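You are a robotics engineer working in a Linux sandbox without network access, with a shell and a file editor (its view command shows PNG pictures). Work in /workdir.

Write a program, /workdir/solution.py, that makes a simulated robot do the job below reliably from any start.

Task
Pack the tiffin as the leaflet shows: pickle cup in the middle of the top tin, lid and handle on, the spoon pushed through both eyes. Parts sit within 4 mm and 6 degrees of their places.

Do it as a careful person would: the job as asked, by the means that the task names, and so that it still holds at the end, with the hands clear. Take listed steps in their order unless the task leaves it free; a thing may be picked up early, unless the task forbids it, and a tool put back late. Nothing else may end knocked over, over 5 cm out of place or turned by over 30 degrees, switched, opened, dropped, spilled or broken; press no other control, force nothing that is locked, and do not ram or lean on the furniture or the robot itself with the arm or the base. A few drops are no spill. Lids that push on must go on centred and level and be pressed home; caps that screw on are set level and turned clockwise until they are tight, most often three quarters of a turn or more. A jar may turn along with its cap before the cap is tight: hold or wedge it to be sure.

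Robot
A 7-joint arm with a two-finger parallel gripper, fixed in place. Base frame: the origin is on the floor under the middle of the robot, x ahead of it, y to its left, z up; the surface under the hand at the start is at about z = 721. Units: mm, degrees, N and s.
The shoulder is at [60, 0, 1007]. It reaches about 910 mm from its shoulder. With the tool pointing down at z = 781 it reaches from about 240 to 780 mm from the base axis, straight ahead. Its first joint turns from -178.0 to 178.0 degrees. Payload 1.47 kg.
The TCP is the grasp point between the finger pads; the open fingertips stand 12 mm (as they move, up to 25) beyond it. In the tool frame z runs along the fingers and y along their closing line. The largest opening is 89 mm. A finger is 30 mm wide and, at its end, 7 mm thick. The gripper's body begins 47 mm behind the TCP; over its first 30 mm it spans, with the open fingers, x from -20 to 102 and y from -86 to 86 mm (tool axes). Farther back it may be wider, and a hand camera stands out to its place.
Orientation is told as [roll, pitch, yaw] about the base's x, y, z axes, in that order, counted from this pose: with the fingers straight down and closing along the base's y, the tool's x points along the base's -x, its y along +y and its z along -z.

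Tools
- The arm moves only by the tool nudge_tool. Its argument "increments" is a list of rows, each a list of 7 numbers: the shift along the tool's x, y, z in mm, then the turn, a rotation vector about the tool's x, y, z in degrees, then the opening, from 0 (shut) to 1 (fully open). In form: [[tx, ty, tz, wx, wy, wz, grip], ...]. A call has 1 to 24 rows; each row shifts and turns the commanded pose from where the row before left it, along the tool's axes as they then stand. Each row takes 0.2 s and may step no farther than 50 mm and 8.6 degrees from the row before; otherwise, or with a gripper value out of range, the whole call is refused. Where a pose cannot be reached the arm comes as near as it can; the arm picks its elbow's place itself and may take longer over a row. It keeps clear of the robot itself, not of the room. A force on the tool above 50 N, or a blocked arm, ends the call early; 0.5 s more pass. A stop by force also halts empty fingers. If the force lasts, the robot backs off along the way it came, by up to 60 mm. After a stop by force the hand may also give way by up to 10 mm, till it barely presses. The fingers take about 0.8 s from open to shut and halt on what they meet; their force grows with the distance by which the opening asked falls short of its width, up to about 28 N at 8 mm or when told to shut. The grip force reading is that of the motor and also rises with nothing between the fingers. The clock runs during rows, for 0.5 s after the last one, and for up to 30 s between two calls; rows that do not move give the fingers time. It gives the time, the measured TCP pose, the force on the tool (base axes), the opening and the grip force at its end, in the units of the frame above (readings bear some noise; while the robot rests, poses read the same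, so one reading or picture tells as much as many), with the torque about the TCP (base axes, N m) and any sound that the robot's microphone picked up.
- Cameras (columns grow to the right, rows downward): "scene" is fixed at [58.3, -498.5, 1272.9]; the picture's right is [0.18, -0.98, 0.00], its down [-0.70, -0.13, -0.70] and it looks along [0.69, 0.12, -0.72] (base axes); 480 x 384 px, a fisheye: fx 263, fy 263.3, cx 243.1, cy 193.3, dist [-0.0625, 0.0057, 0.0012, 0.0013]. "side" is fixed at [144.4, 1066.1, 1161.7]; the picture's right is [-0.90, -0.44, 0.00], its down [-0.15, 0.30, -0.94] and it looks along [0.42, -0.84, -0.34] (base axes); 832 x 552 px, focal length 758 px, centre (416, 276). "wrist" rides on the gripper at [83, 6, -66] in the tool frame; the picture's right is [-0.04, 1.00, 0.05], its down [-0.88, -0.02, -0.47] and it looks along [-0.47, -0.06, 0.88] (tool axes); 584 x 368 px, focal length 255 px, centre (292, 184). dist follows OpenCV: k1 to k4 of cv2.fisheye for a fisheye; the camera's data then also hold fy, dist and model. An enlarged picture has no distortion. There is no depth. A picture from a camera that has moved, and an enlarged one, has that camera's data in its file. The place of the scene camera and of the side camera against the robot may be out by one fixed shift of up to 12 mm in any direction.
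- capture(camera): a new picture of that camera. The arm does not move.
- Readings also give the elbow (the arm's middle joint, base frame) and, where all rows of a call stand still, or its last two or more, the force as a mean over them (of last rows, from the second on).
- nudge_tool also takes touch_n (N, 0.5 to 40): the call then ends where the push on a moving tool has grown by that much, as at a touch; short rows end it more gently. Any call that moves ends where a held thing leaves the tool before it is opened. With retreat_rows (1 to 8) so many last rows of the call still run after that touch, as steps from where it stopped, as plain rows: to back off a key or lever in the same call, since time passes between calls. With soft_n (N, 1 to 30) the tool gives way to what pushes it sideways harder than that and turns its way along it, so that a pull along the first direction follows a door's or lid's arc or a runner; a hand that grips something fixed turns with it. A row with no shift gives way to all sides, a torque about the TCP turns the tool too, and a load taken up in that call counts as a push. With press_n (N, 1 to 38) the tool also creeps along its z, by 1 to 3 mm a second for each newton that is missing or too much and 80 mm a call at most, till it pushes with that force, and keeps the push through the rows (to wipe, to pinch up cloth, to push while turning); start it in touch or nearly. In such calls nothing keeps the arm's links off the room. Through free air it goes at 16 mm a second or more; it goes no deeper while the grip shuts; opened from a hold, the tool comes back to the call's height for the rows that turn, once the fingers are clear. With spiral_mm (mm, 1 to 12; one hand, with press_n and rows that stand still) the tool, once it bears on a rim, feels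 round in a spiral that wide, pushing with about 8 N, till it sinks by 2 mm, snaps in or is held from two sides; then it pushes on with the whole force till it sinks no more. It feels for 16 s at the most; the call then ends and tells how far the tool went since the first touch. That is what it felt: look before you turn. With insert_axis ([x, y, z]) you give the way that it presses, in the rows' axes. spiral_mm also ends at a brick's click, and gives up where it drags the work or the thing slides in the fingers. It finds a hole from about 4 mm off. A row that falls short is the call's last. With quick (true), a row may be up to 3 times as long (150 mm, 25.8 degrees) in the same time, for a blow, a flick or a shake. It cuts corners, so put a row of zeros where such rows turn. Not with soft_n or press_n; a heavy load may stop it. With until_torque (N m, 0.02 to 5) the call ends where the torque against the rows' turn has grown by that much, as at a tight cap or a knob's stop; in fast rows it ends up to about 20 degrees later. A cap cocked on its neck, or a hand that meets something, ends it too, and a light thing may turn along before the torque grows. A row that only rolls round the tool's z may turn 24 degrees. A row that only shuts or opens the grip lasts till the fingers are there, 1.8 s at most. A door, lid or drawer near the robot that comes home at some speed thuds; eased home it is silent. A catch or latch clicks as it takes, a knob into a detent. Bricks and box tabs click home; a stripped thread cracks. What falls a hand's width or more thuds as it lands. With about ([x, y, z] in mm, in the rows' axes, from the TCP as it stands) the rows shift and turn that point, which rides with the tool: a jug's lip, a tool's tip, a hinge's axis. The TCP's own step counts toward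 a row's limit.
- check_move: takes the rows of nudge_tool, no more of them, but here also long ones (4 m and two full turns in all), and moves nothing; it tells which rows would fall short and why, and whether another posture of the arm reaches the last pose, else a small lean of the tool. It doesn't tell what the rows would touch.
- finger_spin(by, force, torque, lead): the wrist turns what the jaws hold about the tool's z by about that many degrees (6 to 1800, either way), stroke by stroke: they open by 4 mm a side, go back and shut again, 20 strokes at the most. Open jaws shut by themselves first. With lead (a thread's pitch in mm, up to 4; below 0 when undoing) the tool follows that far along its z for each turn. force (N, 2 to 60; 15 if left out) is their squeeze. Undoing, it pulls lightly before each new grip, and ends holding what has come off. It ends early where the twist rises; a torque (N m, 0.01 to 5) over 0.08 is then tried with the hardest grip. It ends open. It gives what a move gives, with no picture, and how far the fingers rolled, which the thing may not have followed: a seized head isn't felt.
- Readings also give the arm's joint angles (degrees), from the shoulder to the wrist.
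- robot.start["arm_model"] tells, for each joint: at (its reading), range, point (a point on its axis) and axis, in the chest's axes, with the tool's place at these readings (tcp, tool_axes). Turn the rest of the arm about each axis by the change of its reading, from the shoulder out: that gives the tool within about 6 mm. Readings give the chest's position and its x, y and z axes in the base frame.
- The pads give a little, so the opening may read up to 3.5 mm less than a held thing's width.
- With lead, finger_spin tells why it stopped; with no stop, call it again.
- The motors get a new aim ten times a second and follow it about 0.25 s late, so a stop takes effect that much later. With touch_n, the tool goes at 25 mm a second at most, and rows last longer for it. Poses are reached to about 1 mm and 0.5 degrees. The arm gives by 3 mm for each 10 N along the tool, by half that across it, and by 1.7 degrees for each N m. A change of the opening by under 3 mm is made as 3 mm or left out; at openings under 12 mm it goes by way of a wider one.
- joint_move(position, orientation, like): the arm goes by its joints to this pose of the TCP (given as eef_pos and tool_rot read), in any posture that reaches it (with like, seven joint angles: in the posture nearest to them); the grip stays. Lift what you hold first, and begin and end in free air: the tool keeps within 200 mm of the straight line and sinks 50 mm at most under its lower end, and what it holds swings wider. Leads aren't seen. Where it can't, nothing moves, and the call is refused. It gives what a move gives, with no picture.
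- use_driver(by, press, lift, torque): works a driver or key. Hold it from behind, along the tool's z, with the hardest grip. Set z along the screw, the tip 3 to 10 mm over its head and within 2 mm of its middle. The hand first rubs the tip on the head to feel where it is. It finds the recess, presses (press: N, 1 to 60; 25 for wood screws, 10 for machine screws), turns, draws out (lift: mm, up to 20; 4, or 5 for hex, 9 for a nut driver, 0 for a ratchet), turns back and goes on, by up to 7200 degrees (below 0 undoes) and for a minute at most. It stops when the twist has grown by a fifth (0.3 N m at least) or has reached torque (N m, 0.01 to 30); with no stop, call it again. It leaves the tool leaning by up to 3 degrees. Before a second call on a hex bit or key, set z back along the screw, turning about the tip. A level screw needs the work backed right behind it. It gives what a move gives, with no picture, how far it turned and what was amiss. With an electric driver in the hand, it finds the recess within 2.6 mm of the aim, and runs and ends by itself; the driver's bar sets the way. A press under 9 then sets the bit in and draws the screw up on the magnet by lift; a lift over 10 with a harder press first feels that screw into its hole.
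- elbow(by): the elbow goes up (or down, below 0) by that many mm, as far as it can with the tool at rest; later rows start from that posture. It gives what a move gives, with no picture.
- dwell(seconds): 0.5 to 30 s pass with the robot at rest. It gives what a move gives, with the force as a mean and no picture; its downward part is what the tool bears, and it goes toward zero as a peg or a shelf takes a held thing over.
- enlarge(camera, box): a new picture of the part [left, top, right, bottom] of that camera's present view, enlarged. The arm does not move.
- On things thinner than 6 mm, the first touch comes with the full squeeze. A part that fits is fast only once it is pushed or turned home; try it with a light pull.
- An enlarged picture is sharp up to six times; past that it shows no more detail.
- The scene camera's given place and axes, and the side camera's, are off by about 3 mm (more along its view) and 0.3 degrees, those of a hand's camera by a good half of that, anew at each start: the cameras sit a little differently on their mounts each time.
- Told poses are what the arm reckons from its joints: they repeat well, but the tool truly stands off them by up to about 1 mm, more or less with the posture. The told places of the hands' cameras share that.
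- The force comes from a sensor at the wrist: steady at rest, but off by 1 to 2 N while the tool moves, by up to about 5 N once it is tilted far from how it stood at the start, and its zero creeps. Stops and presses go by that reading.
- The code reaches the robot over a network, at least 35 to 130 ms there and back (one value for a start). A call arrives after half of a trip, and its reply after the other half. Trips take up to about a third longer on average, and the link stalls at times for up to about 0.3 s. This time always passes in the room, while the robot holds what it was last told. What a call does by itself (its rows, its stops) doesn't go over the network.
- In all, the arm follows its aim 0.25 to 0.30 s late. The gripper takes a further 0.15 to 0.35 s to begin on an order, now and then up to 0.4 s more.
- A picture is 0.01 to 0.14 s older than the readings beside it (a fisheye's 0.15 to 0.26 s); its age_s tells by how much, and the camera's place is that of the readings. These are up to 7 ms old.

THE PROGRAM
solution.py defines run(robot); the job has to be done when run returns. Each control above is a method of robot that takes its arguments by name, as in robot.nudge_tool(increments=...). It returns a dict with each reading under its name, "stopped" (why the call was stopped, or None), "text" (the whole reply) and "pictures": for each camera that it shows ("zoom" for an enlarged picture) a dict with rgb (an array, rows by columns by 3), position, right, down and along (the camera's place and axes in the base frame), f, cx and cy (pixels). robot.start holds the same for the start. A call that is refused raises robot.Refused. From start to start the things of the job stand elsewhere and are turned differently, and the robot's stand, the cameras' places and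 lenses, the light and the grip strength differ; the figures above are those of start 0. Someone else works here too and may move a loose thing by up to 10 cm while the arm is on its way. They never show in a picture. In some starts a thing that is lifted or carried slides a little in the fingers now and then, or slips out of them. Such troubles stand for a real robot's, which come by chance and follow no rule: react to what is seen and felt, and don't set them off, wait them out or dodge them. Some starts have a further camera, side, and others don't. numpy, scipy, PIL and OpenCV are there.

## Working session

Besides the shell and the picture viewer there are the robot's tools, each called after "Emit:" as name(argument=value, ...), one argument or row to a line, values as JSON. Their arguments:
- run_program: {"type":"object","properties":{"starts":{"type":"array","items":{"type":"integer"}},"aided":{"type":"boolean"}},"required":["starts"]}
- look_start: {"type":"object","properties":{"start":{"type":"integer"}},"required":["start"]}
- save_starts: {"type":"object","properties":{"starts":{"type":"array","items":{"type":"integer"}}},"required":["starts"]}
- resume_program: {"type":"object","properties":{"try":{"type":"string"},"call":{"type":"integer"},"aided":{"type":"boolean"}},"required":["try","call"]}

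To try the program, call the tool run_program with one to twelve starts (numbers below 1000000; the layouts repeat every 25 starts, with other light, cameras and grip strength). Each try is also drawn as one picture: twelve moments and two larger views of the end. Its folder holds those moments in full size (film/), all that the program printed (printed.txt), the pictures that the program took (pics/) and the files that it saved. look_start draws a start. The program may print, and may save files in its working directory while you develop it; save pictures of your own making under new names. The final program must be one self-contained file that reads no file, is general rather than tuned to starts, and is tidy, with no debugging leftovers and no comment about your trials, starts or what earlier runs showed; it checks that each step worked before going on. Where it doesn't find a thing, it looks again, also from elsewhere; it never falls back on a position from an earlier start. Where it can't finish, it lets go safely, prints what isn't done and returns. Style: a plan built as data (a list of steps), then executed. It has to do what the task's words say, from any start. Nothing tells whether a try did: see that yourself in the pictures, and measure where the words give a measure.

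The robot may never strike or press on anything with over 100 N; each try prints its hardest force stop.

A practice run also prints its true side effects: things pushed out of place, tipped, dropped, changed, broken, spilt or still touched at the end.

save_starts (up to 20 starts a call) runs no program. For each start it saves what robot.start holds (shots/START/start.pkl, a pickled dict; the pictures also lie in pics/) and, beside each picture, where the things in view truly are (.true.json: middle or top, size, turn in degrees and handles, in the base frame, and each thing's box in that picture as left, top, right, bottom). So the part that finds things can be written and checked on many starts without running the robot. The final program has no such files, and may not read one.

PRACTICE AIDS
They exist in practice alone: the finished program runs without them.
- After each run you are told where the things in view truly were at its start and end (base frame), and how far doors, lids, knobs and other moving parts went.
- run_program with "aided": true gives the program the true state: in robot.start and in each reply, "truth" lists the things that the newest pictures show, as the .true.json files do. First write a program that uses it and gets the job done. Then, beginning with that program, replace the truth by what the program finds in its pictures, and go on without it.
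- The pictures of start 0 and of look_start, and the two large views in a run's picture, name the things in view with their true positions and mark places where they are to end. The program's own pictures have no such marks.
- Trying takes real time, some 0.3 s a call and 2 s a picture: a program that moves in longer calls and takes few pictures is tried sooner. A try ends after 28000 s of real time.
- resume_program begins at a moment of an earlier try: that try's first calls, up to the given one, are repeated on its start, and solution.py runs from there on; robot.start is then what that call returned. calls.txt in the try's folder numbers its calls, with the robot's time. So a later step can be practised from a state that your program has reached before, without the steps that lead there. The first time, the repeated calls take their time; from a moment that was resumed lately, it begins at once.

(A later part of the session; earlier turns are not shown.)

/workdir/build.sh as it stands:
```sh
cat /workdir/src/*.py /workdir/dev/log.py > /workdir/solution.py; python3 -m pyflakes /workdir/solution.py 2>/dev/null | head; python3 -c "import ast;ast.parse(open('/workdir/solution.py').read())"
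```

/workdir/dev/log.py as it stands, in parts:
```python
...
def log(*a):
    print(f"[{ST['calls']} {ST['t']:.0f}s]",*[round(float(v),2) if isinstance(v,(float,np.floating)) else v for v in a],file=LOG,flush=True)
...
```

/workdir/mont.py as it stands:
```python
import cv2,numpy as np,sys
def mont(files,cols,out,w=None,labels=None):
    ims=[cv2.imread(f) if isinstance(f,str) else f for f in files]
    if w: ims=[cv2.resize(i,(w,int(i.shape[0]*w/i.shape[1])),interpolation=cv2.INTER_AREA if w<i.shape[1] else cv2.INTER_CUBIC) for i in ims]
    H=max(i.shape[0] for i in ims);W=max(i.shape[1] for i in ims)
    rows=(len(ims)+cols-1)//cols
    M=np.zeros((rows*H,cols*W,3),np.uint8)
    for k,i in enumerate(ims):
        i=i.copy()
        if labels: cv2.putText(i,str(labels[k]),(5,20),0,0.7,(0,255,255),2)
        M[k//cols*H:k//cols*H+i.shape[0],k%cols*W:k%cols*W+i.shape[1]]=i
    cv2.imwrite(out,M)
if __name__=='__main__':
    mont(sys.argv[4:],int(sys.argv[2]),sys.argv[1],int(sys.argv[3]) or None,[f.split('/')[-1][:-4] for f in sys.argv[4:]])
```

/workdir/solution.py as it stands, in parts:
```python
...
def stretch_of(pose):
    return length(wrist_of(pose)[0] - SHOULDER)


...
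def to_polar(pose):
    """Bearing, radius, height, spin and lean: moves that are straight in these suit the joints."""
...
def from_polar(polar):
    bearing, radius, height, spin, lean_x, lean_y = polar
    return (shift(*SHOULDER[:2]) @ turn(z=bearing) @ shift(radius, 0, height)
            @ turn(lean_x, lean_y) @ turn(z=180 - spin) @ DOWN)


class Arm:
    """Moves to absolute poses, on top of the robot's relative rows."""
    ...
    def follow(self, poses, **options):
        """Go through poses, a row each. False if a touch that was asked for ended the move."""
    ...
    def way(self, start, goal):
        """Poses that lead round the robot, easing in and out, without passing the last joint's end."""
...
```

```bash
cd /workdir && cat src/g_spoon.py src/h_plan.py dev/log.py dev/ed.py dev/lib.py
```

```text
    # -------------------------------- the spoon

    def lay_out(self, step):
        """Lift the spoon by its blade and lay it on the bare table, where the fingers can get at its shoulder."""
        world = self.world
        if not world.held:
            middle = [*(MAP_AXIS[cells].mean() for cells in world.area.nonzero()), world.table]
            self.overview = self.overlook(middle, -14) + self.overlook(middle, 14)
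            self.pick("spoon", SPOON_LIFTS)
        terrain = Terrain(world.heights())
        self.put_aside(lambda pose: terrain.cost(pose @ SPOON_GRIP.hand(6), SPOON_GRIP.gape))

    def thread(self, step):
        """Take the spoon by its shoulder and slide it through both eyes, as far as the fingers can go."""
        arm, world = self.arm, self.world
        if world.held:
            ready = self.grip is SPOON_GRIP
        else:
            pose, terrain = world.poses["spoon"], Terrain(world.heights(but="spoon"))
            ready = tilt_of(pose) < 4 and terrain.cost(pose @ SPOON_GRIP.hand(6), SPOON_GRIP.gape) < 2 * CRAMPED
        if not ready:
            self.lay_out(step)
        if not world.held:
            self.pick("spoon", [SPOON_GRIP], half_turns=(0,))
        for _ in range(3):
            local = self.best_side(step)
            self.travel(world.poses["frame"] @ local @ inverse(world.hold))
            if self.locate_frame(self.from_both_sides("frame")):
                break
        else:
            raise Trouble("the frame does not stay in one place")
        home = world.poses["frame"] @ local
        try:
            self.draw_back(home)
            self.gauge_tip(home)
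            self.slide_in(home)
        except Trouble:
            self.draw_back(home)
            raise
        world.poses["spoon"], world.held = arm.pose @ world.hold, None
        arm.line(shift(z=-1.5) @ arm.aim)
        arm.jaws(40)
        arm.line(shift(*-70 * home[:3, 0]) @ arm.aim, step=10)

    def best_side(self, step):
        """The spoon's place in the frame's axes, from the side on which the hand has more room."""
        world, options = self.world, []
        terrain = Terrain(world.heights(but="frame"))
        for spin in turns_of("frame"):
            local = spin @ shift(-POST_FACE, 0, step.height)
            hands = [world.poses["frame"] @ local @ shift(x) @ inverse(world.hold) for x in (-BLADE - 16, -70, 0)]
            options.append((max(terrain.cost(hand, SPOON_GRIP.gape) for hand in hands), local))
        log('thread', [round(float(o[0])) if o[0] < 1e9 else -1 for o in options])
        return cheapest(options)[1]

    def draw_back(self, home):
        """Move the held spoon along the line of the eyes till its tip is clear of the frame."""
        way = (inverse(home) @ self.arm.aim @ self.world.hold)[0, 3] + BLADE + 16
        self.arm.line(within_reach(shift(*-way * home[:3, 0]) @ self.arm.aim), step=8)

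    def gauge_tip(self, home):
        """Rest the spoon's tip on the nearer post for a moment, to learn how high it is."""
        arm, world = self.arm, self.world
        lever = BLADE - 9
        on_post = home @ shift(-lever, 0, POST_TOP + BLADE_THICKNESS / 2 - EYE_Z)
        if self.advance(on_post @ shift(-25, 0, 22), -UP, 2.0, beyond=0, careful=2)[1] is not None:
            raise Trouble("something is in the hand's way beside the frame")
        self.check_hold()
        short, push = self.advance(on_post, -UP, 0.6, beyond=18, careful=50, stride=1.0)
        if push is None:
            raise Trouble("the spoon's tip does not meet the post")
        world.hold = world.hold @ turn(y=np.degrees(short / lever))
        arm.line(shift(z=6) @ arm.aim, step=8)
        self.draw_back(home)

    def slide_in(self, home):
        axes = home[:3, [0, 2, 1]].T
        for x, stride in ((-BLADE + 12, 1.5), (-26, 4.0), (-11, 1.5)):
            home = self.ease_in(home @ shift(x), axes, 2, 0.9, beyond=0, careful=200, stride=stride) @ shift(-x)

    def push_home(self, step):
        """Push the spoon by its bowl till its shoulder is seen to lie against the post."""
        arm, world = self.arm, self.world
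        for _ in range(3):
            gap = self.shoulder_gap(step)
            if gap < 1.8:
                return
            spoon = upright(world.poses["spoon"])
            hand = spoon @ shift(-HEAD - 7.5, 0, -2) @ SPOON_GRIP.hand(6)
            behind = shift(*-9 * spoon[:3, 0]) @ hand
            self.travel(behind)
            arm.jaws(0)
            if arm.feel(behind, 1.5, careful=12, stride=2) is not None:
                raise Trouble("the fingers do not get down behind the spoon")
            push = arm.feel(shift(*(gap + 2) * spoon[:3, 0]) @ hand, 0.9, careful=200)
            moved = max(0.0, (arm.pose - hand)[:3, 3] @ spoon[:3, 0])
            log('  push', push, moved, gap)
            world.poses["spoon"] = spoon @ shift(min(gap, moved))
            arm.line(behind, step=10)
        raise Trouble("the spoon does not go home")

    def shoulder_gap(self, step):
        """See that the spoon lies in the line of the eyes; gives the way that it still has to go."""
        world = self.world
        self.rise()
        self.locate_posts(self.from_both_sides("frame"))
        views = self.from_both_sides("spoon")
        pose, share = refit("spoon", SPOON_HEAD, world.poses["spoon"], views, world.solids(self.arm.pose, "spoon"))
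        local = inverse(world.poses["frame"]) @ pose
        log_fit('confirm', self, "spoon", pose, share, views, np.r_[local[:3, 3], tilt_of(local)])
        if share < SPOON_HEAD.proof or abs(local[1, 3]) > 4 or abs(local[2, 3] - step.height) > 4:
            raise Trouble("the spoon is not to be seen in the eyes")
        world.poses["spoon"] = pose
        return abs(local[0, 3]) - POST_FACE

    # -------------------------------- when things go wrong

    def recover(self, step):
        """After a trouble: if the held thing has left the fingers, find out where it is."""
        arm, world, name = self.arm, self.world, self.world.held
        arm.rest(arm.pose)
        if name and abs(arm.opening - self.grip.width) > 2.7:
            log('LOST', name, arm.opening, (arm.pose @ world.hold)[:3, 3])
            world.poses[name], world.held = arm.pose @ world.hold, None
            arm.jaws(self.grip.gape)
            self.seek(name, world.poses[name][:3, 3], step.height)

    def withdraw(self, step):
        """Put down whatever is still held and take the hand well clear."""
        if self.world.held:
            self.put_aside()
        self.rise(room=80)


# ---------------------------------------------------------------- the plan


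@dataclass(frozen=True)
class Step:
    text: str
    skill: object
    thing: str = ""
    height: float = 0.0     # where the thing's origin ends, over the table
    slack: float = 1.8      # how far above that it may come to bear
    lean: float = 45.0      # how far the hand may lean as it seats the thing
    press: bool = False


PLAN = [
    Step("find the parts", Packer.survey),
    Step("green tin into the frame", Packer.stack, "green tin", 4),
    Step("red tin onto the green one", Packer.stack, "red tin", 46),
    Step("blue tin onto the red one", Packer.stack, "blue tin", 88),
    Step("pickle cup into the middle of the blue tin", Packer.stack, "cup", 100, slack=4, lean=10),
    Step("lid on, pressed home", Packer.stack, "lid", 130, slack=4.5, press=True),
    Step("handle over both posts", Packer.stack, "handle", 157, slack=6),
    Step("spoon off its rest", Packer.lay_out, "spoon"),
    Step("spoon through both eyes", Packer.thread, "spoon", EYE_Z + BLADE_THICKNESS / 2),
    Step("spoon pushed home", Packer.push_home, "spoon", EYE_Z - 1),
]
LAST_STEP = Step("hand clear", Packer.withdraw)
ATTEMPTS = 5


def carry_out(packer, step, refusal):
    """Try a step till it has worked. False if it does not."""
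    for attempt in range(ATTEMPTS):
        try:
            log('STEP', step.text)
            packer.recover(step)
            step.skill(packer, step)
            return True
        except (Trouble, refusal) as trouble:
            log('TROUBLE', trouble)
            print(f"{step.text}, attempt {attempt + 1}: {trouble}")
    return False


def run(robot):
    packer, to_do = Packer(robot), list(PLAN)
    while to_do and carry_out(packer, to_do[0], robot.Refused):
        to_do.pop(0)
    if not carry_out(packer, LAST_STEP, robot.Refused):
        to_do.append(LAST_STEP)
    print("Not done: " + "; ".join(step.text for step in to_do) if to_do else "The tiffin is packed.")


import pickle, time, traceback
np.set_printoptions(precision=2,suppress=True,linewidth=200)
NAME={'green tin':'green tiffin tin','red tin':'red tiffin tin','blue tin':'blue tiffin tin','lid':'tiffin lid','frame':'tiffin frame','cup':'pickle cup','handle':'tiffin handle','spoon':'locking spoon'}
TR={}; ST=dict(calls=0,t=0,n=0); LOG=open('log.txt','w')
def log(*a):
    print(f"[{ST['calls']} {ST['t']:.0f}s]",*[round(float(v),2) if isinstance(v,(float,np.floating)) else v for v in a],file=LOG,flush=True)
def true_pose(n):
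    t=TR[NAME[n]]
    if n=='spoon': return shift(*t['centre'])@turn(z=t['yaw']+180)@turn(y=-t['tilt'])@shift(-34.5,0,2.6)
    return shift(*t['centre'])@shift(z=-t['size'][2]/2)@turn(z=t['yaw'])
def err(n,p):
    if NAME[n] not in TR: return ''
    q=true_pose(n); return f"err {(p-q)[:3,3].round(1)} {wrap(heading(p[:3,0])-heading(q[:3,0]),SHAPES[n].period or .001):.1f} tilt {TR[NAME[n]]['tilt']}"
def log_world(P):
    pickle.dump((P.world.table,P.world.poses,P.world.clutter.astype(np.float16)),open('world.pkl','wb'))
    for n,p in P.world.poses.items(): log('  found',n,p[:3,3],err(n,p))
    h=P.world.heights()[400:840,280:840]; im=cv2.applyColorMap(((h-P.world.table)/300*255).clip(0,255).astype(np.uint8),cv2.COLORMAP_TURBO); im[h==0]=0; cv2.imwrite('map.png',im[::-1,::-1])
def log_busy(b): cv2.imwrite('busy.png',(b[400:840,280:840][::-1,::-1]*200).clip(0,255).astype(np.uint8))
def log_fit(tag,P,n,pose,share,views,d):
    ims=[]
    for v in views:
        im=v.rgb[...,::-1].copy(); pr=Probe(P.world.shape(n),inverse(v.pose)@pose,v,1.0,P.world.solids(v.hand,n))
        if len(pr.points):
            for p,h in zip(pr.pixels,pr.hits(GLARE)): cv2.circle(im,tuple(int(x) for x in np.rint(p*16)),18,(0,255,0) if h>.5 else (255,0,255),-1,cv2.LINE_AA,4)
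        ims.append(im)
    f=''
    if ims:
        while len(ims)>3 and len(ims)%3: ims.append(ims[0]*0)
        H=max(i.shape[0] for i in ims); W=max(i.shape[1] for i in ims); ims=[cv2.copyMakeBorder(i,0,H-i.shape[0],0,W-i.shape[1],0) for i in ims]
        ST['n']+=1; f=f"f{ST['n']:02d}.jpg"; cv2.imwrite(f,np.vstack([np.hstack(ims[k:k+3]) for k in range(0,len(ims),3)]))
    log(tag,n,share,d,err(n,pose),f)
class Spy:
    def __init__(s,r): s.r=r; s.start=r.start; s.Refused=r.Refused
    def __getattr__(s,k):
        def call(**kw):
            ST['calls']+=1; r=getattr(s.r,k)(**kw); ST['t']=r.get('time',ST['t']); TR.update({t['name']:t for t in r.get('truth',[])})
            for l in r['text'].split('\n'):
                if 'sound' in l or 'heard' in l: log('SOUND',l)
            return r
        return call
_run=run
def run(robot):
    t0=time.process_time()
    try: _run(Spy(robot))
    except Exception: log('CRASH',traceback.format_exc()); print('CRASH')
    pickle.dump(TR,open('TR.pkl','wb'))
    log('END cpu',time.process_time()-t0)
def sub(p,a,b):
    p='/workdir/src/'+p; s=open(p).read(); assert s.count(a)==1,(p,a,s.count(a)); open(p,'w').write(s.replace(a,b))
def between(p,a,b,new):
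    p='/workdir/src/'+p; s=open(p).read(); i=s.index(a); j=s.index(b,i) if b else len(s); open(p,'w').write(s[:i]+new+s[j:])
import glob as _g
def log(*a): pass
exec(compile(''.join(open(_f).read() for _f in sorted(_g.glob('/workdir/src/*.py'))),'solution.py','exec'))
from util import *
import time
np.set_printoptions(precision=2,suppress=True,linewidth=200)
NAME={'green tin':'green tiffin tin','red tin':'red tiffin tin','blue tin':'blue tiffin tin','lid':'tiffin lid','frame':'tiffin frame','cup':'pickle cup','handle':'tiffin handle','spoon':'locking spoon','rest':'spoon rest'}
def true_pose(TR,n):
    t=TR[NAME[n]]
    if n=='spoon': return shift(*t['centre'])@turn(z=t['yaw']+180)@turn(y=-t['tilt'])@shift(-34.5,0,2.6)
    return shift(*t['centre'][:2],t['foot_top_z'][0])@turn(z=t['yaw'])
def draw(view,items,solids=(),k=1):
    im=cv2.resize(view.rgb[...,::-1].copy(),None,fx=k,fy=k,interpolation=cv2.INTER_CUBIC)
    for shape,pose in items:
        pr=Probe(shape,inverse(view.pose)@pose,view,0.8,list(solids))
        if not len(pr.points): continue
        for p,h in zip(pr.pixels,pr.hits()):
            cv2.circle(im,tuple(int(v) for v in np.rint(((p+.5)*k-.5)*16)),16,(0,255,0) if h>.5 else (255,0,255),-1,cv2.LINE_AA,4)
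    return im
```

```bash
cd /workdir && ls runs | tail -12 && ls runs/021* | head -40; ./sm 021; grep -n -B3 -A8 "STEP green" runs/021*_4*/log.txt | head -40
```

```text
018_start0
019_start0
020_start0
020_start1
020_start2
020_start3
021_start4
021_start5
021_start6
021_start7
021_start8
021_start9
runs/021_start4:
TR.pkl
calls.txt
film
film.png
log.txt
map.png
pics
printed.txt
solution.py
world.pkl

runs/021_start5:
TR.pkl
busy.png
calls.txt
f01.jpg
f02.jpg
f03.jpg
f04.jpg
f05.jpg
f06.jpg
f07.jpg
f08.jpg
f09.jpg
f10.jpg
f11.jpg
f12.jpg
f13.jpg
f14.jpg
f15.jpg
f16.jpg
f17.jpg
f18.jpg
f19.jpg
f20.jpg
f21.jpg
f22.jpg
f23.jpg
f24.jpg
== 021_start4
[87 90s] TROUBLE out of reach
[89 92s] TROUBLE out of reach
[91 95s] TROUBLE out of reach
[93 98s] TROUBLE out of reach
[95 101s] TROUBLE out of reach
contacts: 0
== 021_start5
[195 239s] SOUGHT red tin [554.46 557.57 719.74] err [-0.5 -0.4 -0.3] 0.0 tilt 0
[232 291s] SLID red tin 0.93 [ 0.45 -1.5 -7.97 -0.79 0.35 0. ] err [0.5 0.3 0.4] -0.0 tilt 2 f16.jpg
[476 625s] TROUBLE stopped in row 6: the held thing left the tool; the commanded pose is now the measured one
[477 627s] LOST lid 0.0 [401.11 155.85 739.97]
[489 636s] SOUGHT lid [401.1 156.8 719.56] err [-0.9 0.8 0.1] 0.0 tilt 0
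[754 1002s] TROUBLE the fingers do not get down beside the spoon
[755 1003s] pick spoon cost 29.96 (-7, 0, 0) [ 46.39 692.55 741.68 -103.33 4.76 0.85] 620.78
contacts: 8
== 021_start6
[195 234s] TROUBLE stopped in row 6: the held thing left the tool; the commanded pose is now the measured one
[196 236s] LOST red tin 0.0 [315.27 620.15 819.37]
[208 244s] SOUGHT red tin [375.74 582. 716.53] err [-0.3 -1. -0.5] -0.0 tilt 0
[564 703s] pick handle cost 27.18 (0, 0, 50.0) [ 54.99 528.91 779.9 -38.24 13.62 -17.28] 386.93
contacts: 8
== 021_start7
[232 283s] SLID green tin 0.79 [ 3.61 7.72 -2.1 1.6 0.17 -0. ] err [6.1 1.6 3.3] 0.0 tilt 2 f18.jpg
[249 304s] TROUBLE the green tin does not go into its place
[263 318s] SLID green tin 0.78 [ 2.19 11.59 -4.99 4.28 1.83 -0. ] err [-1.2 -2. -0. ] -0.0 tilt 4 f23.jpg
[333 419s] TROUBLE stopped in row 6: the held thing left the tool; the commanded pose is now the measured one
[334 421s] LOST red tin 0.0 [388.49 570.47 738.55]
[346 430s] SOUGHT red tin [390.58 569.21 717.86] err [-0.4 0.2 -1.1] 0.0 tilt 0
[368 454s] SOUGHT red tin [466.33 549.65 717.51] err [-0.7 -0.4 -1.5] 0.0 tilt 0
[490 616s] TROUBLE the blue tin is not to be seen in the hand
[504 628s] TROUBLE the blue tin is not to be seen in the hand
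[518 640s] TROUBLE the blue tin is not to be seen in the hand
[532 652s] TROUBLE the blue tin is not to be seen in the hand
[546 664s] TROUBLE the blue tin is not to be seen in the hand
[547 666s] put aside blue tin 51.84 [471.25 543.75 718.1 ] 36
[550 671s] TROUBLE the blue tin is not to be seen in the hand
contacts: 14
== 021_start8
[286 371s] SOUND heard: thud
[286 371s] TROUBLE stopped in row 12: the held thing left the tool; the commanded pose is now the measured one
[287 373s] LOST blue tin 0.0 [575.25 466.61 901.85]
[308 390s] SOUGHT blue tin [566.82 480.38 725.16] err [-0.2 -0.6 0.2] -0.0 tilt 0
[609 804s] SOUND heard: thud
[609 804s] TROUBLE stopped in row 9: the held thing left the tool; the commanded pose is now the measured one
[610 806s] LOST handle 0.0 [585.11 224.09 923.53]
[631 825s] TROUBLE the handle is not to be seen
[658 852s] TROUBLE the handle is not to be seen
[685 878s] TROUBLE the handle is not to be seen
[712 905s] TROUBLE the handle is not to be seen
contacts: 5
== 021_start9
[124 148s] TROUBLE the green tin is not to be seen in the hand
[138 160s] TROUBLE the green tin is not to be seen in the hand
[152 172s] TROUBLE the green tin is not to be seen in the hand
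[166 185s] TROUBLE the green tin is not to be seen in the hand
[180 197s] TROUBLE the green tin is not to be seen in the hand
[181 199s] put aside green tin 52.78 [666.25 196.25 726.89] 36
[184 203s] TROUBLE the green tin is not to be seen in the hand
[185 204s] put aside green tin 52.78 [666.25 196.25 726.89] 36
[187 206s] TROUBLE the green tin is not to be seen in the hand
[188 208s] put aside green tin 52.78 [666.25 196.25 726.89] 36
[190 209s] TROUBLE the green tin is not to be seen in the hand
[191 211s] put aside green tin 52.78 [666.25 196.25 726.89] 36
[193 212s] TROUBLE the green tin is not to be seen in the hand
[194 214s] put aside green tin 52.78 [666.25 196.25 726.89] 36
contacts: 0grep: runs/021*_4*/log.txt: No such file or directory
```

View /workdir/start0/pics/000_side.png

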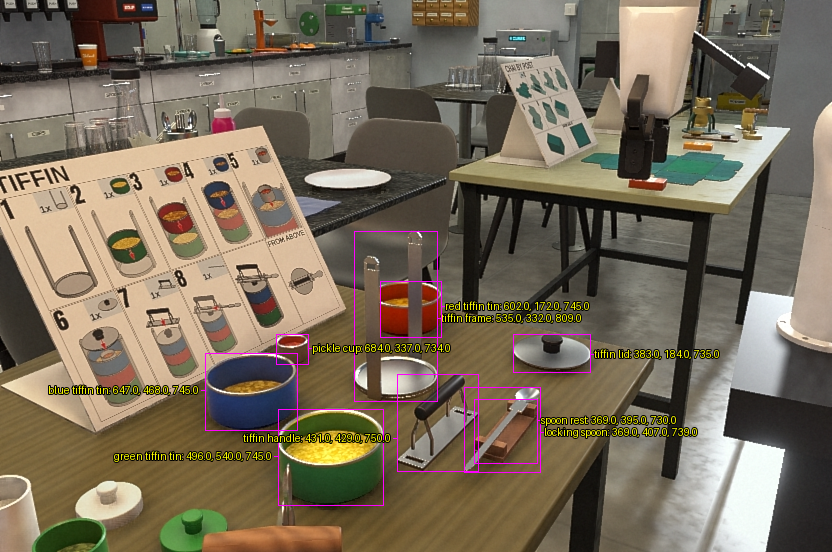

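```bash
cd /workdir && sed -n '/STEP green/,$p' runs/021_start4/log.txt | head -12; tail -12 runs/021_start4/calls.txt | cut -c1-400; ./lg 021_start9 green | head -14
```

```text
[85 53s] STEP green tin into the frame
[86 85s] pick green tin cost 4.99 (0, 47.5, 45) [ 64.42 670.01 781.18 -65.58  -0.     0.  ] 594.39
[86 85s]   travel lift 0.0
[87 90s] TROUBLE out of reach
[87 90s] STEP green tin into the frame
[88 91s] pick green tin cost 4.99 (0, 47.5, 45) [ 64.42 670.01 781.18 -65.58  -0.     0.  ] 594.39
[88 91s]   travel lift 0.0
[89 92s] TROUBLE out of reach
[89 92s] STEP green tin into the frame
[90 94s] pick green tin cost 4.99 (0, 47.5, 45) [ 64.42 670.01 781.18 -65.58  -0.     0.  ] 594.39
[90 94s]   travel lift 0.0
[91 95s] TROUBLE out of reach
85 53.3 s enlarge
86 84.7 s nudge_tool
87 89.6 s nudge_tool
88 91.0 s nudge_tool
89 92.5 s nudge_tool
90 93.8 s nudge_tool
91 95.3 s nudge_tool
92 96.7 s nudge_tool
93 98.2 s nudge_tool
94 99.6 s nudge_tool
95 101.0 s nudge_tool
96 102.3 s nudge_tool
[85 61s] STEP green tin into the frame
[86 93s] pick green tin cost 3.85 (0, 47.5, 45) [ 27.02 690.73 783.62 -12.98 -0. 0. ] 615.18
[94 103s] track green tin 1.0 [-0.75 -0.36 0. 0. 0. 0. ] err [ 0.1 0. -1.1] -0.0 tilt 0 f01.jpg
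[98 114s] track green tin 0.9 [-0.08 -0.11 0. 0. 0. 0. ] err [ 0.1 -0.1 -1.1] -0.0 tilt 0 f02.jpg
[108 129s] take: short by -0.12
[109 131s] take: opening 4.8 26.3
[111 133s] hold2 green tin 0.96 [ 0.25 -0.05 0.37 0. 0. 0. ] err [-0.1 -0.3 -0.6] -0.0 tilt 0 f03.jpg
[122 146s] track frame 0.79 [ 0.09 -0.06 0.65 0. 0. -0.06] err [ 0.3 -0.1 -0.3] -0.0 tilt 0 f04.jpg
[124 148s] hold2 green tin 0.12 [ 4.79 -5.63 -6.15 0. -0. -0. ] err [ 5.8 -7.4 7.1] -0.0 tilt 4 f05.jpg
[124 148s] TROUBLE the green tin is not to be seen in the hand
[124 148s] STEP green tin into the frame
[136 158s] track frame 0.8 [-0.07 0.01 0.04 0. 0. -0.05] err [ 0.2 -0.2 -0.3] -0.1 tilt 0 f06.jpg
[138 160s] hold2 green tin 0.13 [ 4.37 -4.02 -5.24 0. -0. -0. ] err [ 5.7 -5.5 8.7] -0.0 tilt 5 f07.jpg
[138 160s] TROUBLE the green tin is not to be seen in the hand
```

View /workdir/runs/021_start8/film.png

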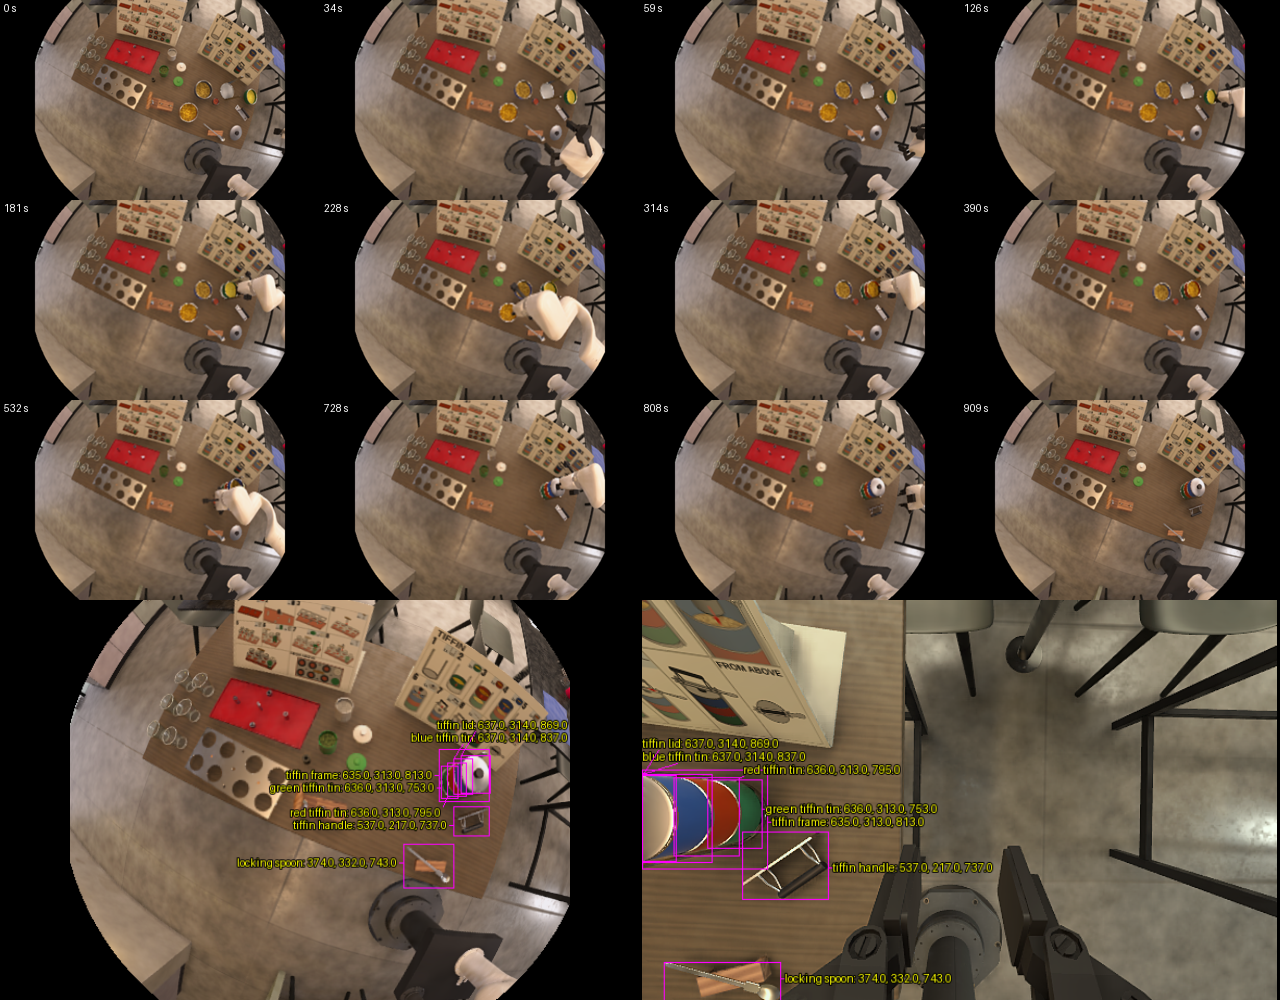

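```bash
cd /workdir && python3 - <<'E'
p='dev/log.py'; s=open(p).read()
s=s.replace("""            return r
        return call""","""            if 'out of reach' in r['text']: log('REACH',r['text'][:600].replace('\\n',' | '),r.get('joint angles'))
            return r
        return call""")
open(p,'w').write(s)
E
sh build.sh
```

```text
(no output)
```

Emit:
run_program(
  starts=[4],
  aided=true,
)

```text
start 4: the program ran to its end; ended at 700 s after 590 calls; force stops 0; side effects: tiffin lid on the floor; picture: runs/022_start4/film.png
truly, at the start (base frame, mm): tiffin frame middle [552.0, 400.0, 813.0], turned -63.0 degrees; green tiffin tin middle [386.0, 635.0, 749.0], turned 135.0 degrees; red tiffin tin middle [458.0, 236.0, 749.0], turned 161.0 degrees; blue tiffin tin middle [530.0, 604.0, 749.0], turned -172.0 degrees; pickle cup middle [461.0, 375.0, 738.0], turned 99.0 degrees; tiffin lid middle [294.0, 291.0, 738.0], turned 62.0 degrees; tiffin handle middle [382.0, 427.0, 754.0], turned -90.0 degrees; locking spoon middle [311.0, 474.0, 730.0], turned -77.0 degrees; spoon rest middle [306.0, 466.0, 734.0], turned -113.0 degrees; stirring spoon middle [303.0, 757.0, 791.0], turned -104.0 degrees
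truly, at the end (base frame, mm): tiffin frame middle [552.0, 400.0, 813.0], turned -63.0 degrees; green tiffin tin middle [553.0, 400.0, 753.0], turned 43.0 degrees; red tiffin tin middle [553.0, 399.0, 795.0], turned -136.0 degrees; blue tiffin tin middle [553.0, 400.0, 837.0], turned 144.0 degrees; pickle cup middle [553.0, 400.0, 838.0], turned 26.0 degrees; tiffin lid middle [3190.0, -2452.0, 13.0], turned -44.0 degrees; tiffin handle middle [382.0, 427.0, 754.0], turned -90.0 degrees; locking spoon middle [311.0, 474.0, 730.0], turned -77.0 degrees; leaflet middle [781.0, 415.0, 857.0], turned -89.0 degrees
lid on, pressed home, attempt 1: stopped in row 7: the held thing left the tool; the commanded pose is now the measured one
lid on, pressed home, attempt 2: the fingers did not close on the lid
lid on, pressed home, attempt 3: the fingers did not close on the lid
lid on, pressed home, attempt 4: the lid is not to be seen
lid on, pressed home, attempt 5: the lid is not to be seen
Not done: lid on, pressed home; handle over both posts; spoon off its rest; spoon through both eyes; spoon pushed home
```

```bash
cd /workdir && sed -n '/STEP green/,$p' runs/022_start4/log.txt | head -4; ./lg 022 lid | head -50
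```

```text
[85 53s] STEP green tin into the frame
[86 84s] pick green tin cost 5.03 (0, 47.5, 45) [ 59.52 688.81 781.41  29.52   0.     0.  ] 613.19
[86 84s]   travel lift 0.0
[92 92s]     glance green tin 0.79
[431 527s] STEP lid on, pressed home
[432 528s] pick lid cost 0.76 (0, 0, 20) [ 51.15 373.37 761.37 1.15 0. 0. ] 297.37
[439 534s] track lid 0.79 [-0.35 0.01 0. 0. 0. 0. ] err [-0.1 -0.2 0.4] 0.0 tilt 0 f33.jpg
[443 545s] track lid 0.89 [0.17 0.03 0. 0. 0. 0. ] err [ 0. -0.2 0.4] 0.0 tilt 0 f34.jpg
[453 558s] take: short by -0.27
[454 560s] take: opening 25.3 27.5
[456 562s] hold2 lid 0.88 [ 0.69 -0.2 0.27 -0. 0. -0. ] err [0.1 0.4 0.7] -0.0 tilt 0 f35.jpg
[463 573s] TROUBLE stopped in row 7: the held thing left the tool; the commanded pose is now the measured one
[463 573s] STEP lid on, pressed home
[464 574s] SOUND heard: thud, thud
[464 574s] LOST lid 0.0 [614.92 377.24 923.05]
[485 591s] SOUGHT lid [553.13 400.17 852.51] err [-2636.9 2852.2 853. ] 0.0 tilt 180
[485 591s] pick lid cost 1.36 (0, 0, 20) [ 39.06 635.07 889. -60.94 -0. 0. ] 573.76
[492 598s] track lid 0.64 [0.02 0.18 0. 0. 0. 0. ] err [-2636.9 2852.3 853. ] 0.0 tilt 180 f36.jpg
[495 602s] track lid 0.64 [-0.02 -0.13 0. 0. 0. 0. ] err [-2636.9 2852.2 853. ] 0.0 tilt 180 f37.jpg
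[505 616s] take: short by 0.6
[506 618s] take: opening 0.0 20.6
[507 620s] TROUBLE the fingers did not close on the lid
[507 620s] STEP lid on, pressed home
[508 622s] pick lid cost 26.36 (0, 0, 20) [ 39.06 635.1 889. -60.94 -0. 0. ] 573.79
[516 626s] track lid 0.63 [-0.06 0.08 0. 0. 0. 0. ] err [-2636.9 2852.3 853. ] 0.0 tilt 180 f38.jpg
[519 631s] track lid 0.63 [0.01 0.11 0. 0. 0. 0. ] err [-2636.9 2852.4 853. ] 0.0 tilt 180 f39.jpg
[529 645s] take: short by 0.5
[530 647s] take: opening 0.0 22.7
[531 649s] TROUBLE the fingers did not close on the lid
[531 649s] STEP lid on, pressed home
[532 650s] pick lid cost 27.71 (0, 0, 20) [ 40.15 637.2 890.72 100.15 -28.55 5.11] 603.99
[541 660s] track lid 0.55 [-0.13 -0.24 0. 0. 0. 0. ] err [-2637.1 2852.2 853. ] 0.0 tilt 180 f40.jpg
[561 676s] TROUBLE the lid is not to be seen
[561 676s] STEP lid on, pressed home
[562 678s] pick lid cost 27.71 (0, 0, 20) [ 40.15 637.2 890.72 100.15 -28.55 5.11] 603.99
[569 683s] track lid 0.52 [0.14 0.02 0. 0. 0. 0. ] err [-2636.8 2852.4 853. ] 0.0 tilt 180 f41.jpg
[589 698s] TROUBLE the lid is not to be seen
[589 698s] STEP hand clear
[590 700s] END cpu 58.51
```

View /workdir/runs/022_start4/film.png

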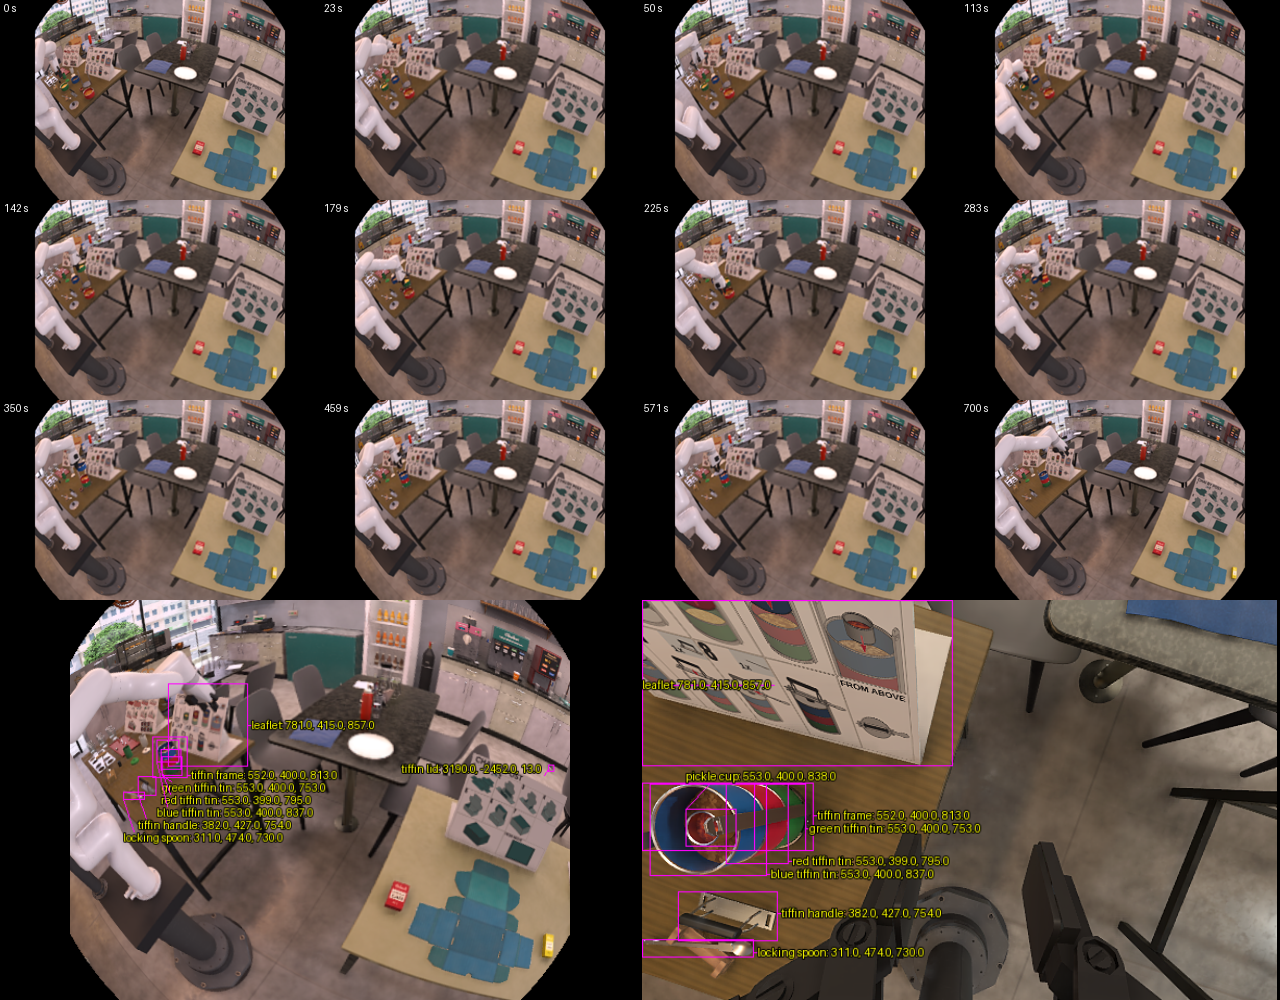

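```bash
cd /workdir && cat > dev/r1.py <<'E'

def _run(robot):
    arm=Arm(robot); print(arm.reply['joint angles'], to_polar(arm.pose))
    print([ (j['range']) for j in robot.start['arm_model']['joints']] if 'arm_model' in robot.start and 'joints' in robot.start['arm_model'] else '')
    goal=from_polar([64.42,670.01,945,-65.58,0,0])
    W=arm.way(arm.aim,goal)
    for k in range(0,len(W),4):
        try: arm.follow(W[k:k+4])
        except Trouble as t: print(t, arm.reply['text'][:500])
        print(k,arm.reply['joint angles'],to_polar(arm.pose),round(stretch_of(arm.pose)))
E
cat src/*.py dev/log.py dev/r1.py > solution.py
```

```text
(no output)
```

Emit:
resume_program(
  try="021_start4",
  call=86,
)

```text
start 4: the program ran to its end; ended at 91 s after 6 calls; force stops 0; side effects: none; picture: runs/023_start4/film.png
truly, at the start (base frame, mm): tiffin frame middle [552.0, 400.0, 813.0], turned -63.0 degrees; green tiffin tin middle [386.0, 635.0, 749.0], turned 135.0 degrees; red tiffin tin middle [458.0, 236.0, 749.0], turned 161.0 degrees; blue tiffin tin middle [530.0, 604.0, 749.0], turned -172.0 degrees; pickle cup middle [461.0, 375.0, 738.0], turned 99.0 degrees; tiffin lid middle [294.0, 291.0, 738.0], turned 62.0 degrees; tiffin handle middle [382.0, 427.0, 754.0], turned -90.0 degrees; locking spoon middle [311.0, 474.0, 730.0], turned -77.0 degrees; spoon rest middle [306.0, 466.0, 734.0], turned -113.0 degrees; stirring spoon middle [303.0, 757.0, 791.0], turned -104.0 degrees
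truly, at the end (base frame, mm): tiffin frame middle [552.0, 400.0, 813.0], turned -63.0 degrees; green tiffin tin middle [386.0, 635.0, 749.0], turned 135.0 degrees; red tiffin tin middle [458.0, 236.0, 749.0], turned 161.0 degrees; blue tiffin tin middle [530.0, 604.0, 749.0], turned -172.0 degrees; pickle cup middle [461.0, 375.0, 738.0], turned 99.0 degrees; tiffin lid middle [294.0, 291.0, 738.0], turned 62.0 degrees; tiffin handle middle [382.0, 427.0, 754.0], turned -90.0 degrees; locking spoon middle [311.0, 474.0, 730.0], turned -77.0 degrees; spoon rest middle [306.0, 466.0, 734.0], turned -113.0 degrees; stirring spoon middle [303.0, 757.0, 791.0], turned -104.0 degrees; stirring spoon middle [314.0, 799.0, 791.0], turned -104.0 degrees; green pot lid middle [480.0, 745.0, 738.0], turned 32.0 degrees; spoon block middle [315.0, 807.0, 743.0], turned -104.0 degrees; carrier handle middle [326.0, 852.0, 801.0], turned -14.0 degrees
[150.5, 28.7, -120.6, 109.2, 24.5, 86.7, 133.6] [  46.59  420.11 1080.6   155.09    0.04   -0.09]

0 [150.9, 22.9, -116.3, 107.5, 20.7, 83.7, 122.6] [  47.77  437.29 1072.4   140.07    0.15    0.13] 478
4 [150.2, 12.4, -107.4, 105.3, 12.4, 78.4, 105.2] [  49.76  465.33 1057.3   115.06    0.28   -0.35] 488
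8 [160.9, -15.5, -100.1, 100.3, -15.5, 77.3, 97.1] [  52.28  499.   1037.9    85.58    0.21   -0.08] 506
12 [173.8, -28.9, -103.2, 93.8, -28.5, 80.2, 75.0] [  54.53  532.38 1020.5    55.43    0.14   -0.03] 525
out of reach time: 91.4
eef_pos: [370.5, 448.4, 1013.7]
tool_rot: [-0.3, 0.3, -169.6]
contact_force: [0.8, 0.0, -0.4]
moment: [-0.01, 0.11, 0.0]
opening: 88.7
grasp_force: 0.2
joint angles: [175.3, -47.4, -89.6, 89.9, -47.7, 90.0, 75.0]
elbow: [278.8, 35.0, 1205.1]
out of reach, approached as far as the arm can: row 2 (row 2: joint 1 at its end (1 is at the shoulder); short by 7.0 mm and 4.0 degrees)
joints allow a turn about the tool's z of: [100.0, -250.0]
chest position: [-0.0, -0.0, 1007.0]
chest axes: [
16 [175.3, -47.4, -89.6, 89.9, -47.7, 90.0, 75.0] [  55.3   545.41 1013.7    44.9     0.     -0.42] 532
CRASH
```

```bash
cd /workdir && cat dev/util.py | head -45; ls runs/022_start4/pics | head -5; ls runs/022_start4/pics | wc -l; python3 mont.py /tmp/m.jpg 3 584 runs/022_start4/f02.jpg runs/022_start4/f03.jpg runs/022_start4/f10.jpg runs/022_start4/f11.jpg runs/021_start9/f05.jpg runs/021_start7/f18.jpg
```

```text
import json,cv2,numpy as np,glob,sys,pickle,os
sys.path.insert(0,'/workdir'); sys.path.insert(0,'/workdir/dev')
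from mont import mont
def load(f):
    f=f.replace('.png','').replace('.json','')
    c=json.load(open(f+'.json'))
    for k in('position','right','down','along'): c[k]=np.array(c[k])
    c['rgb']=cv2.imread(f+'.png')[...,::-1].copy(); return c
def ray(c,u,v): return c['along']+c['right']*(u-c['cx'])/c['f']+c['down']*(v-c['cy'])/c['f']
def hit(c,u,v,p0,n):
    d=ray(c,u,v); return c['position']+d*((np.array(p0)-c['position'])@n)/(d@n)
def data(s):
    return pickle.load(open(glob.glob(f'/workdir/runs/*_start{s}/data.pkl')[0],'rb'))
STARTS=[s for s in range(100,125) if s!=118]
def prj(c,P):
    d=P-c['position']; z=d@c['along']
    return np.stack([c['cx']+c['f']*(d@c['right'])/z,c['cy']+c['f']*(d@c['down'])/z],-1)
def rect(c,o,ex,ey,xr,yr,s=10,grid=5):
    xs=np.arange(xr[0],xr[1],1/s); ys=np.arange(yr[1],yr[0],-1/s)
    P=np.array(o,float)+xs[None,:,None]*np.array(ex)+ys[:,None,None]*np.array(ey)
    uv=(prj(c,P)-.5).astype(np.float32)
    im=cv2.remap(c['rgb'][...,::-1].copy(),uv[...,0],uv[...,1],cv2.INTER_CUBIC)
    if grid:
        for x in range(int(xr[0]),int(xr[1])):
            u=int(round((x-xr[0])*s)); cv2.line(im,(u,0),(u,4+6*(x%grid==0)),(0,255,255),1)
            if x%(grid*2 if s<12 else grid)==0: cv2.putText(im,str(x),(u-10,24),0,.4,(0,255,255),1)
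        for y in range(int(yr[0]),int(yr[1])):
            v=int(round((yr[1]-y)*s)); cv2.line(im,(0,v),(4+6*(y%grid==0),v),(0,255,255),1)
            if y%grid==0: cv2.putText(im,str(y),(12,v+4),0,.4,(0,255,255),1)
        for x in range(int(xr[0]),int(xr[1])):
            for y in range(int(yr[0]),int(yr[1])):
                if x%grid==0 and y%grid==0: cv2.circle(im,(int(round((x-xr[0])*s)),int(round((yr[1]-y)*s))),1,(255,255,0),-1)
    return im
def tri(obs):
    A=np.zeros((3,3));b=np.zeros(3)
    for c,u,v in obs:
        d=ray(c,u,v);d/=np.linalg.norm(d);M=np.eye(3)-np.outer(d,d);A+=M;b+=M@c['position']
    return np.linalg.solve(A,b)

S2=[128,132,134,135,136,137,138,141,142,143,147,149]
000_scene.json
000_scene.png
000_side.json
000_side.png
000_wrist.json
458
```

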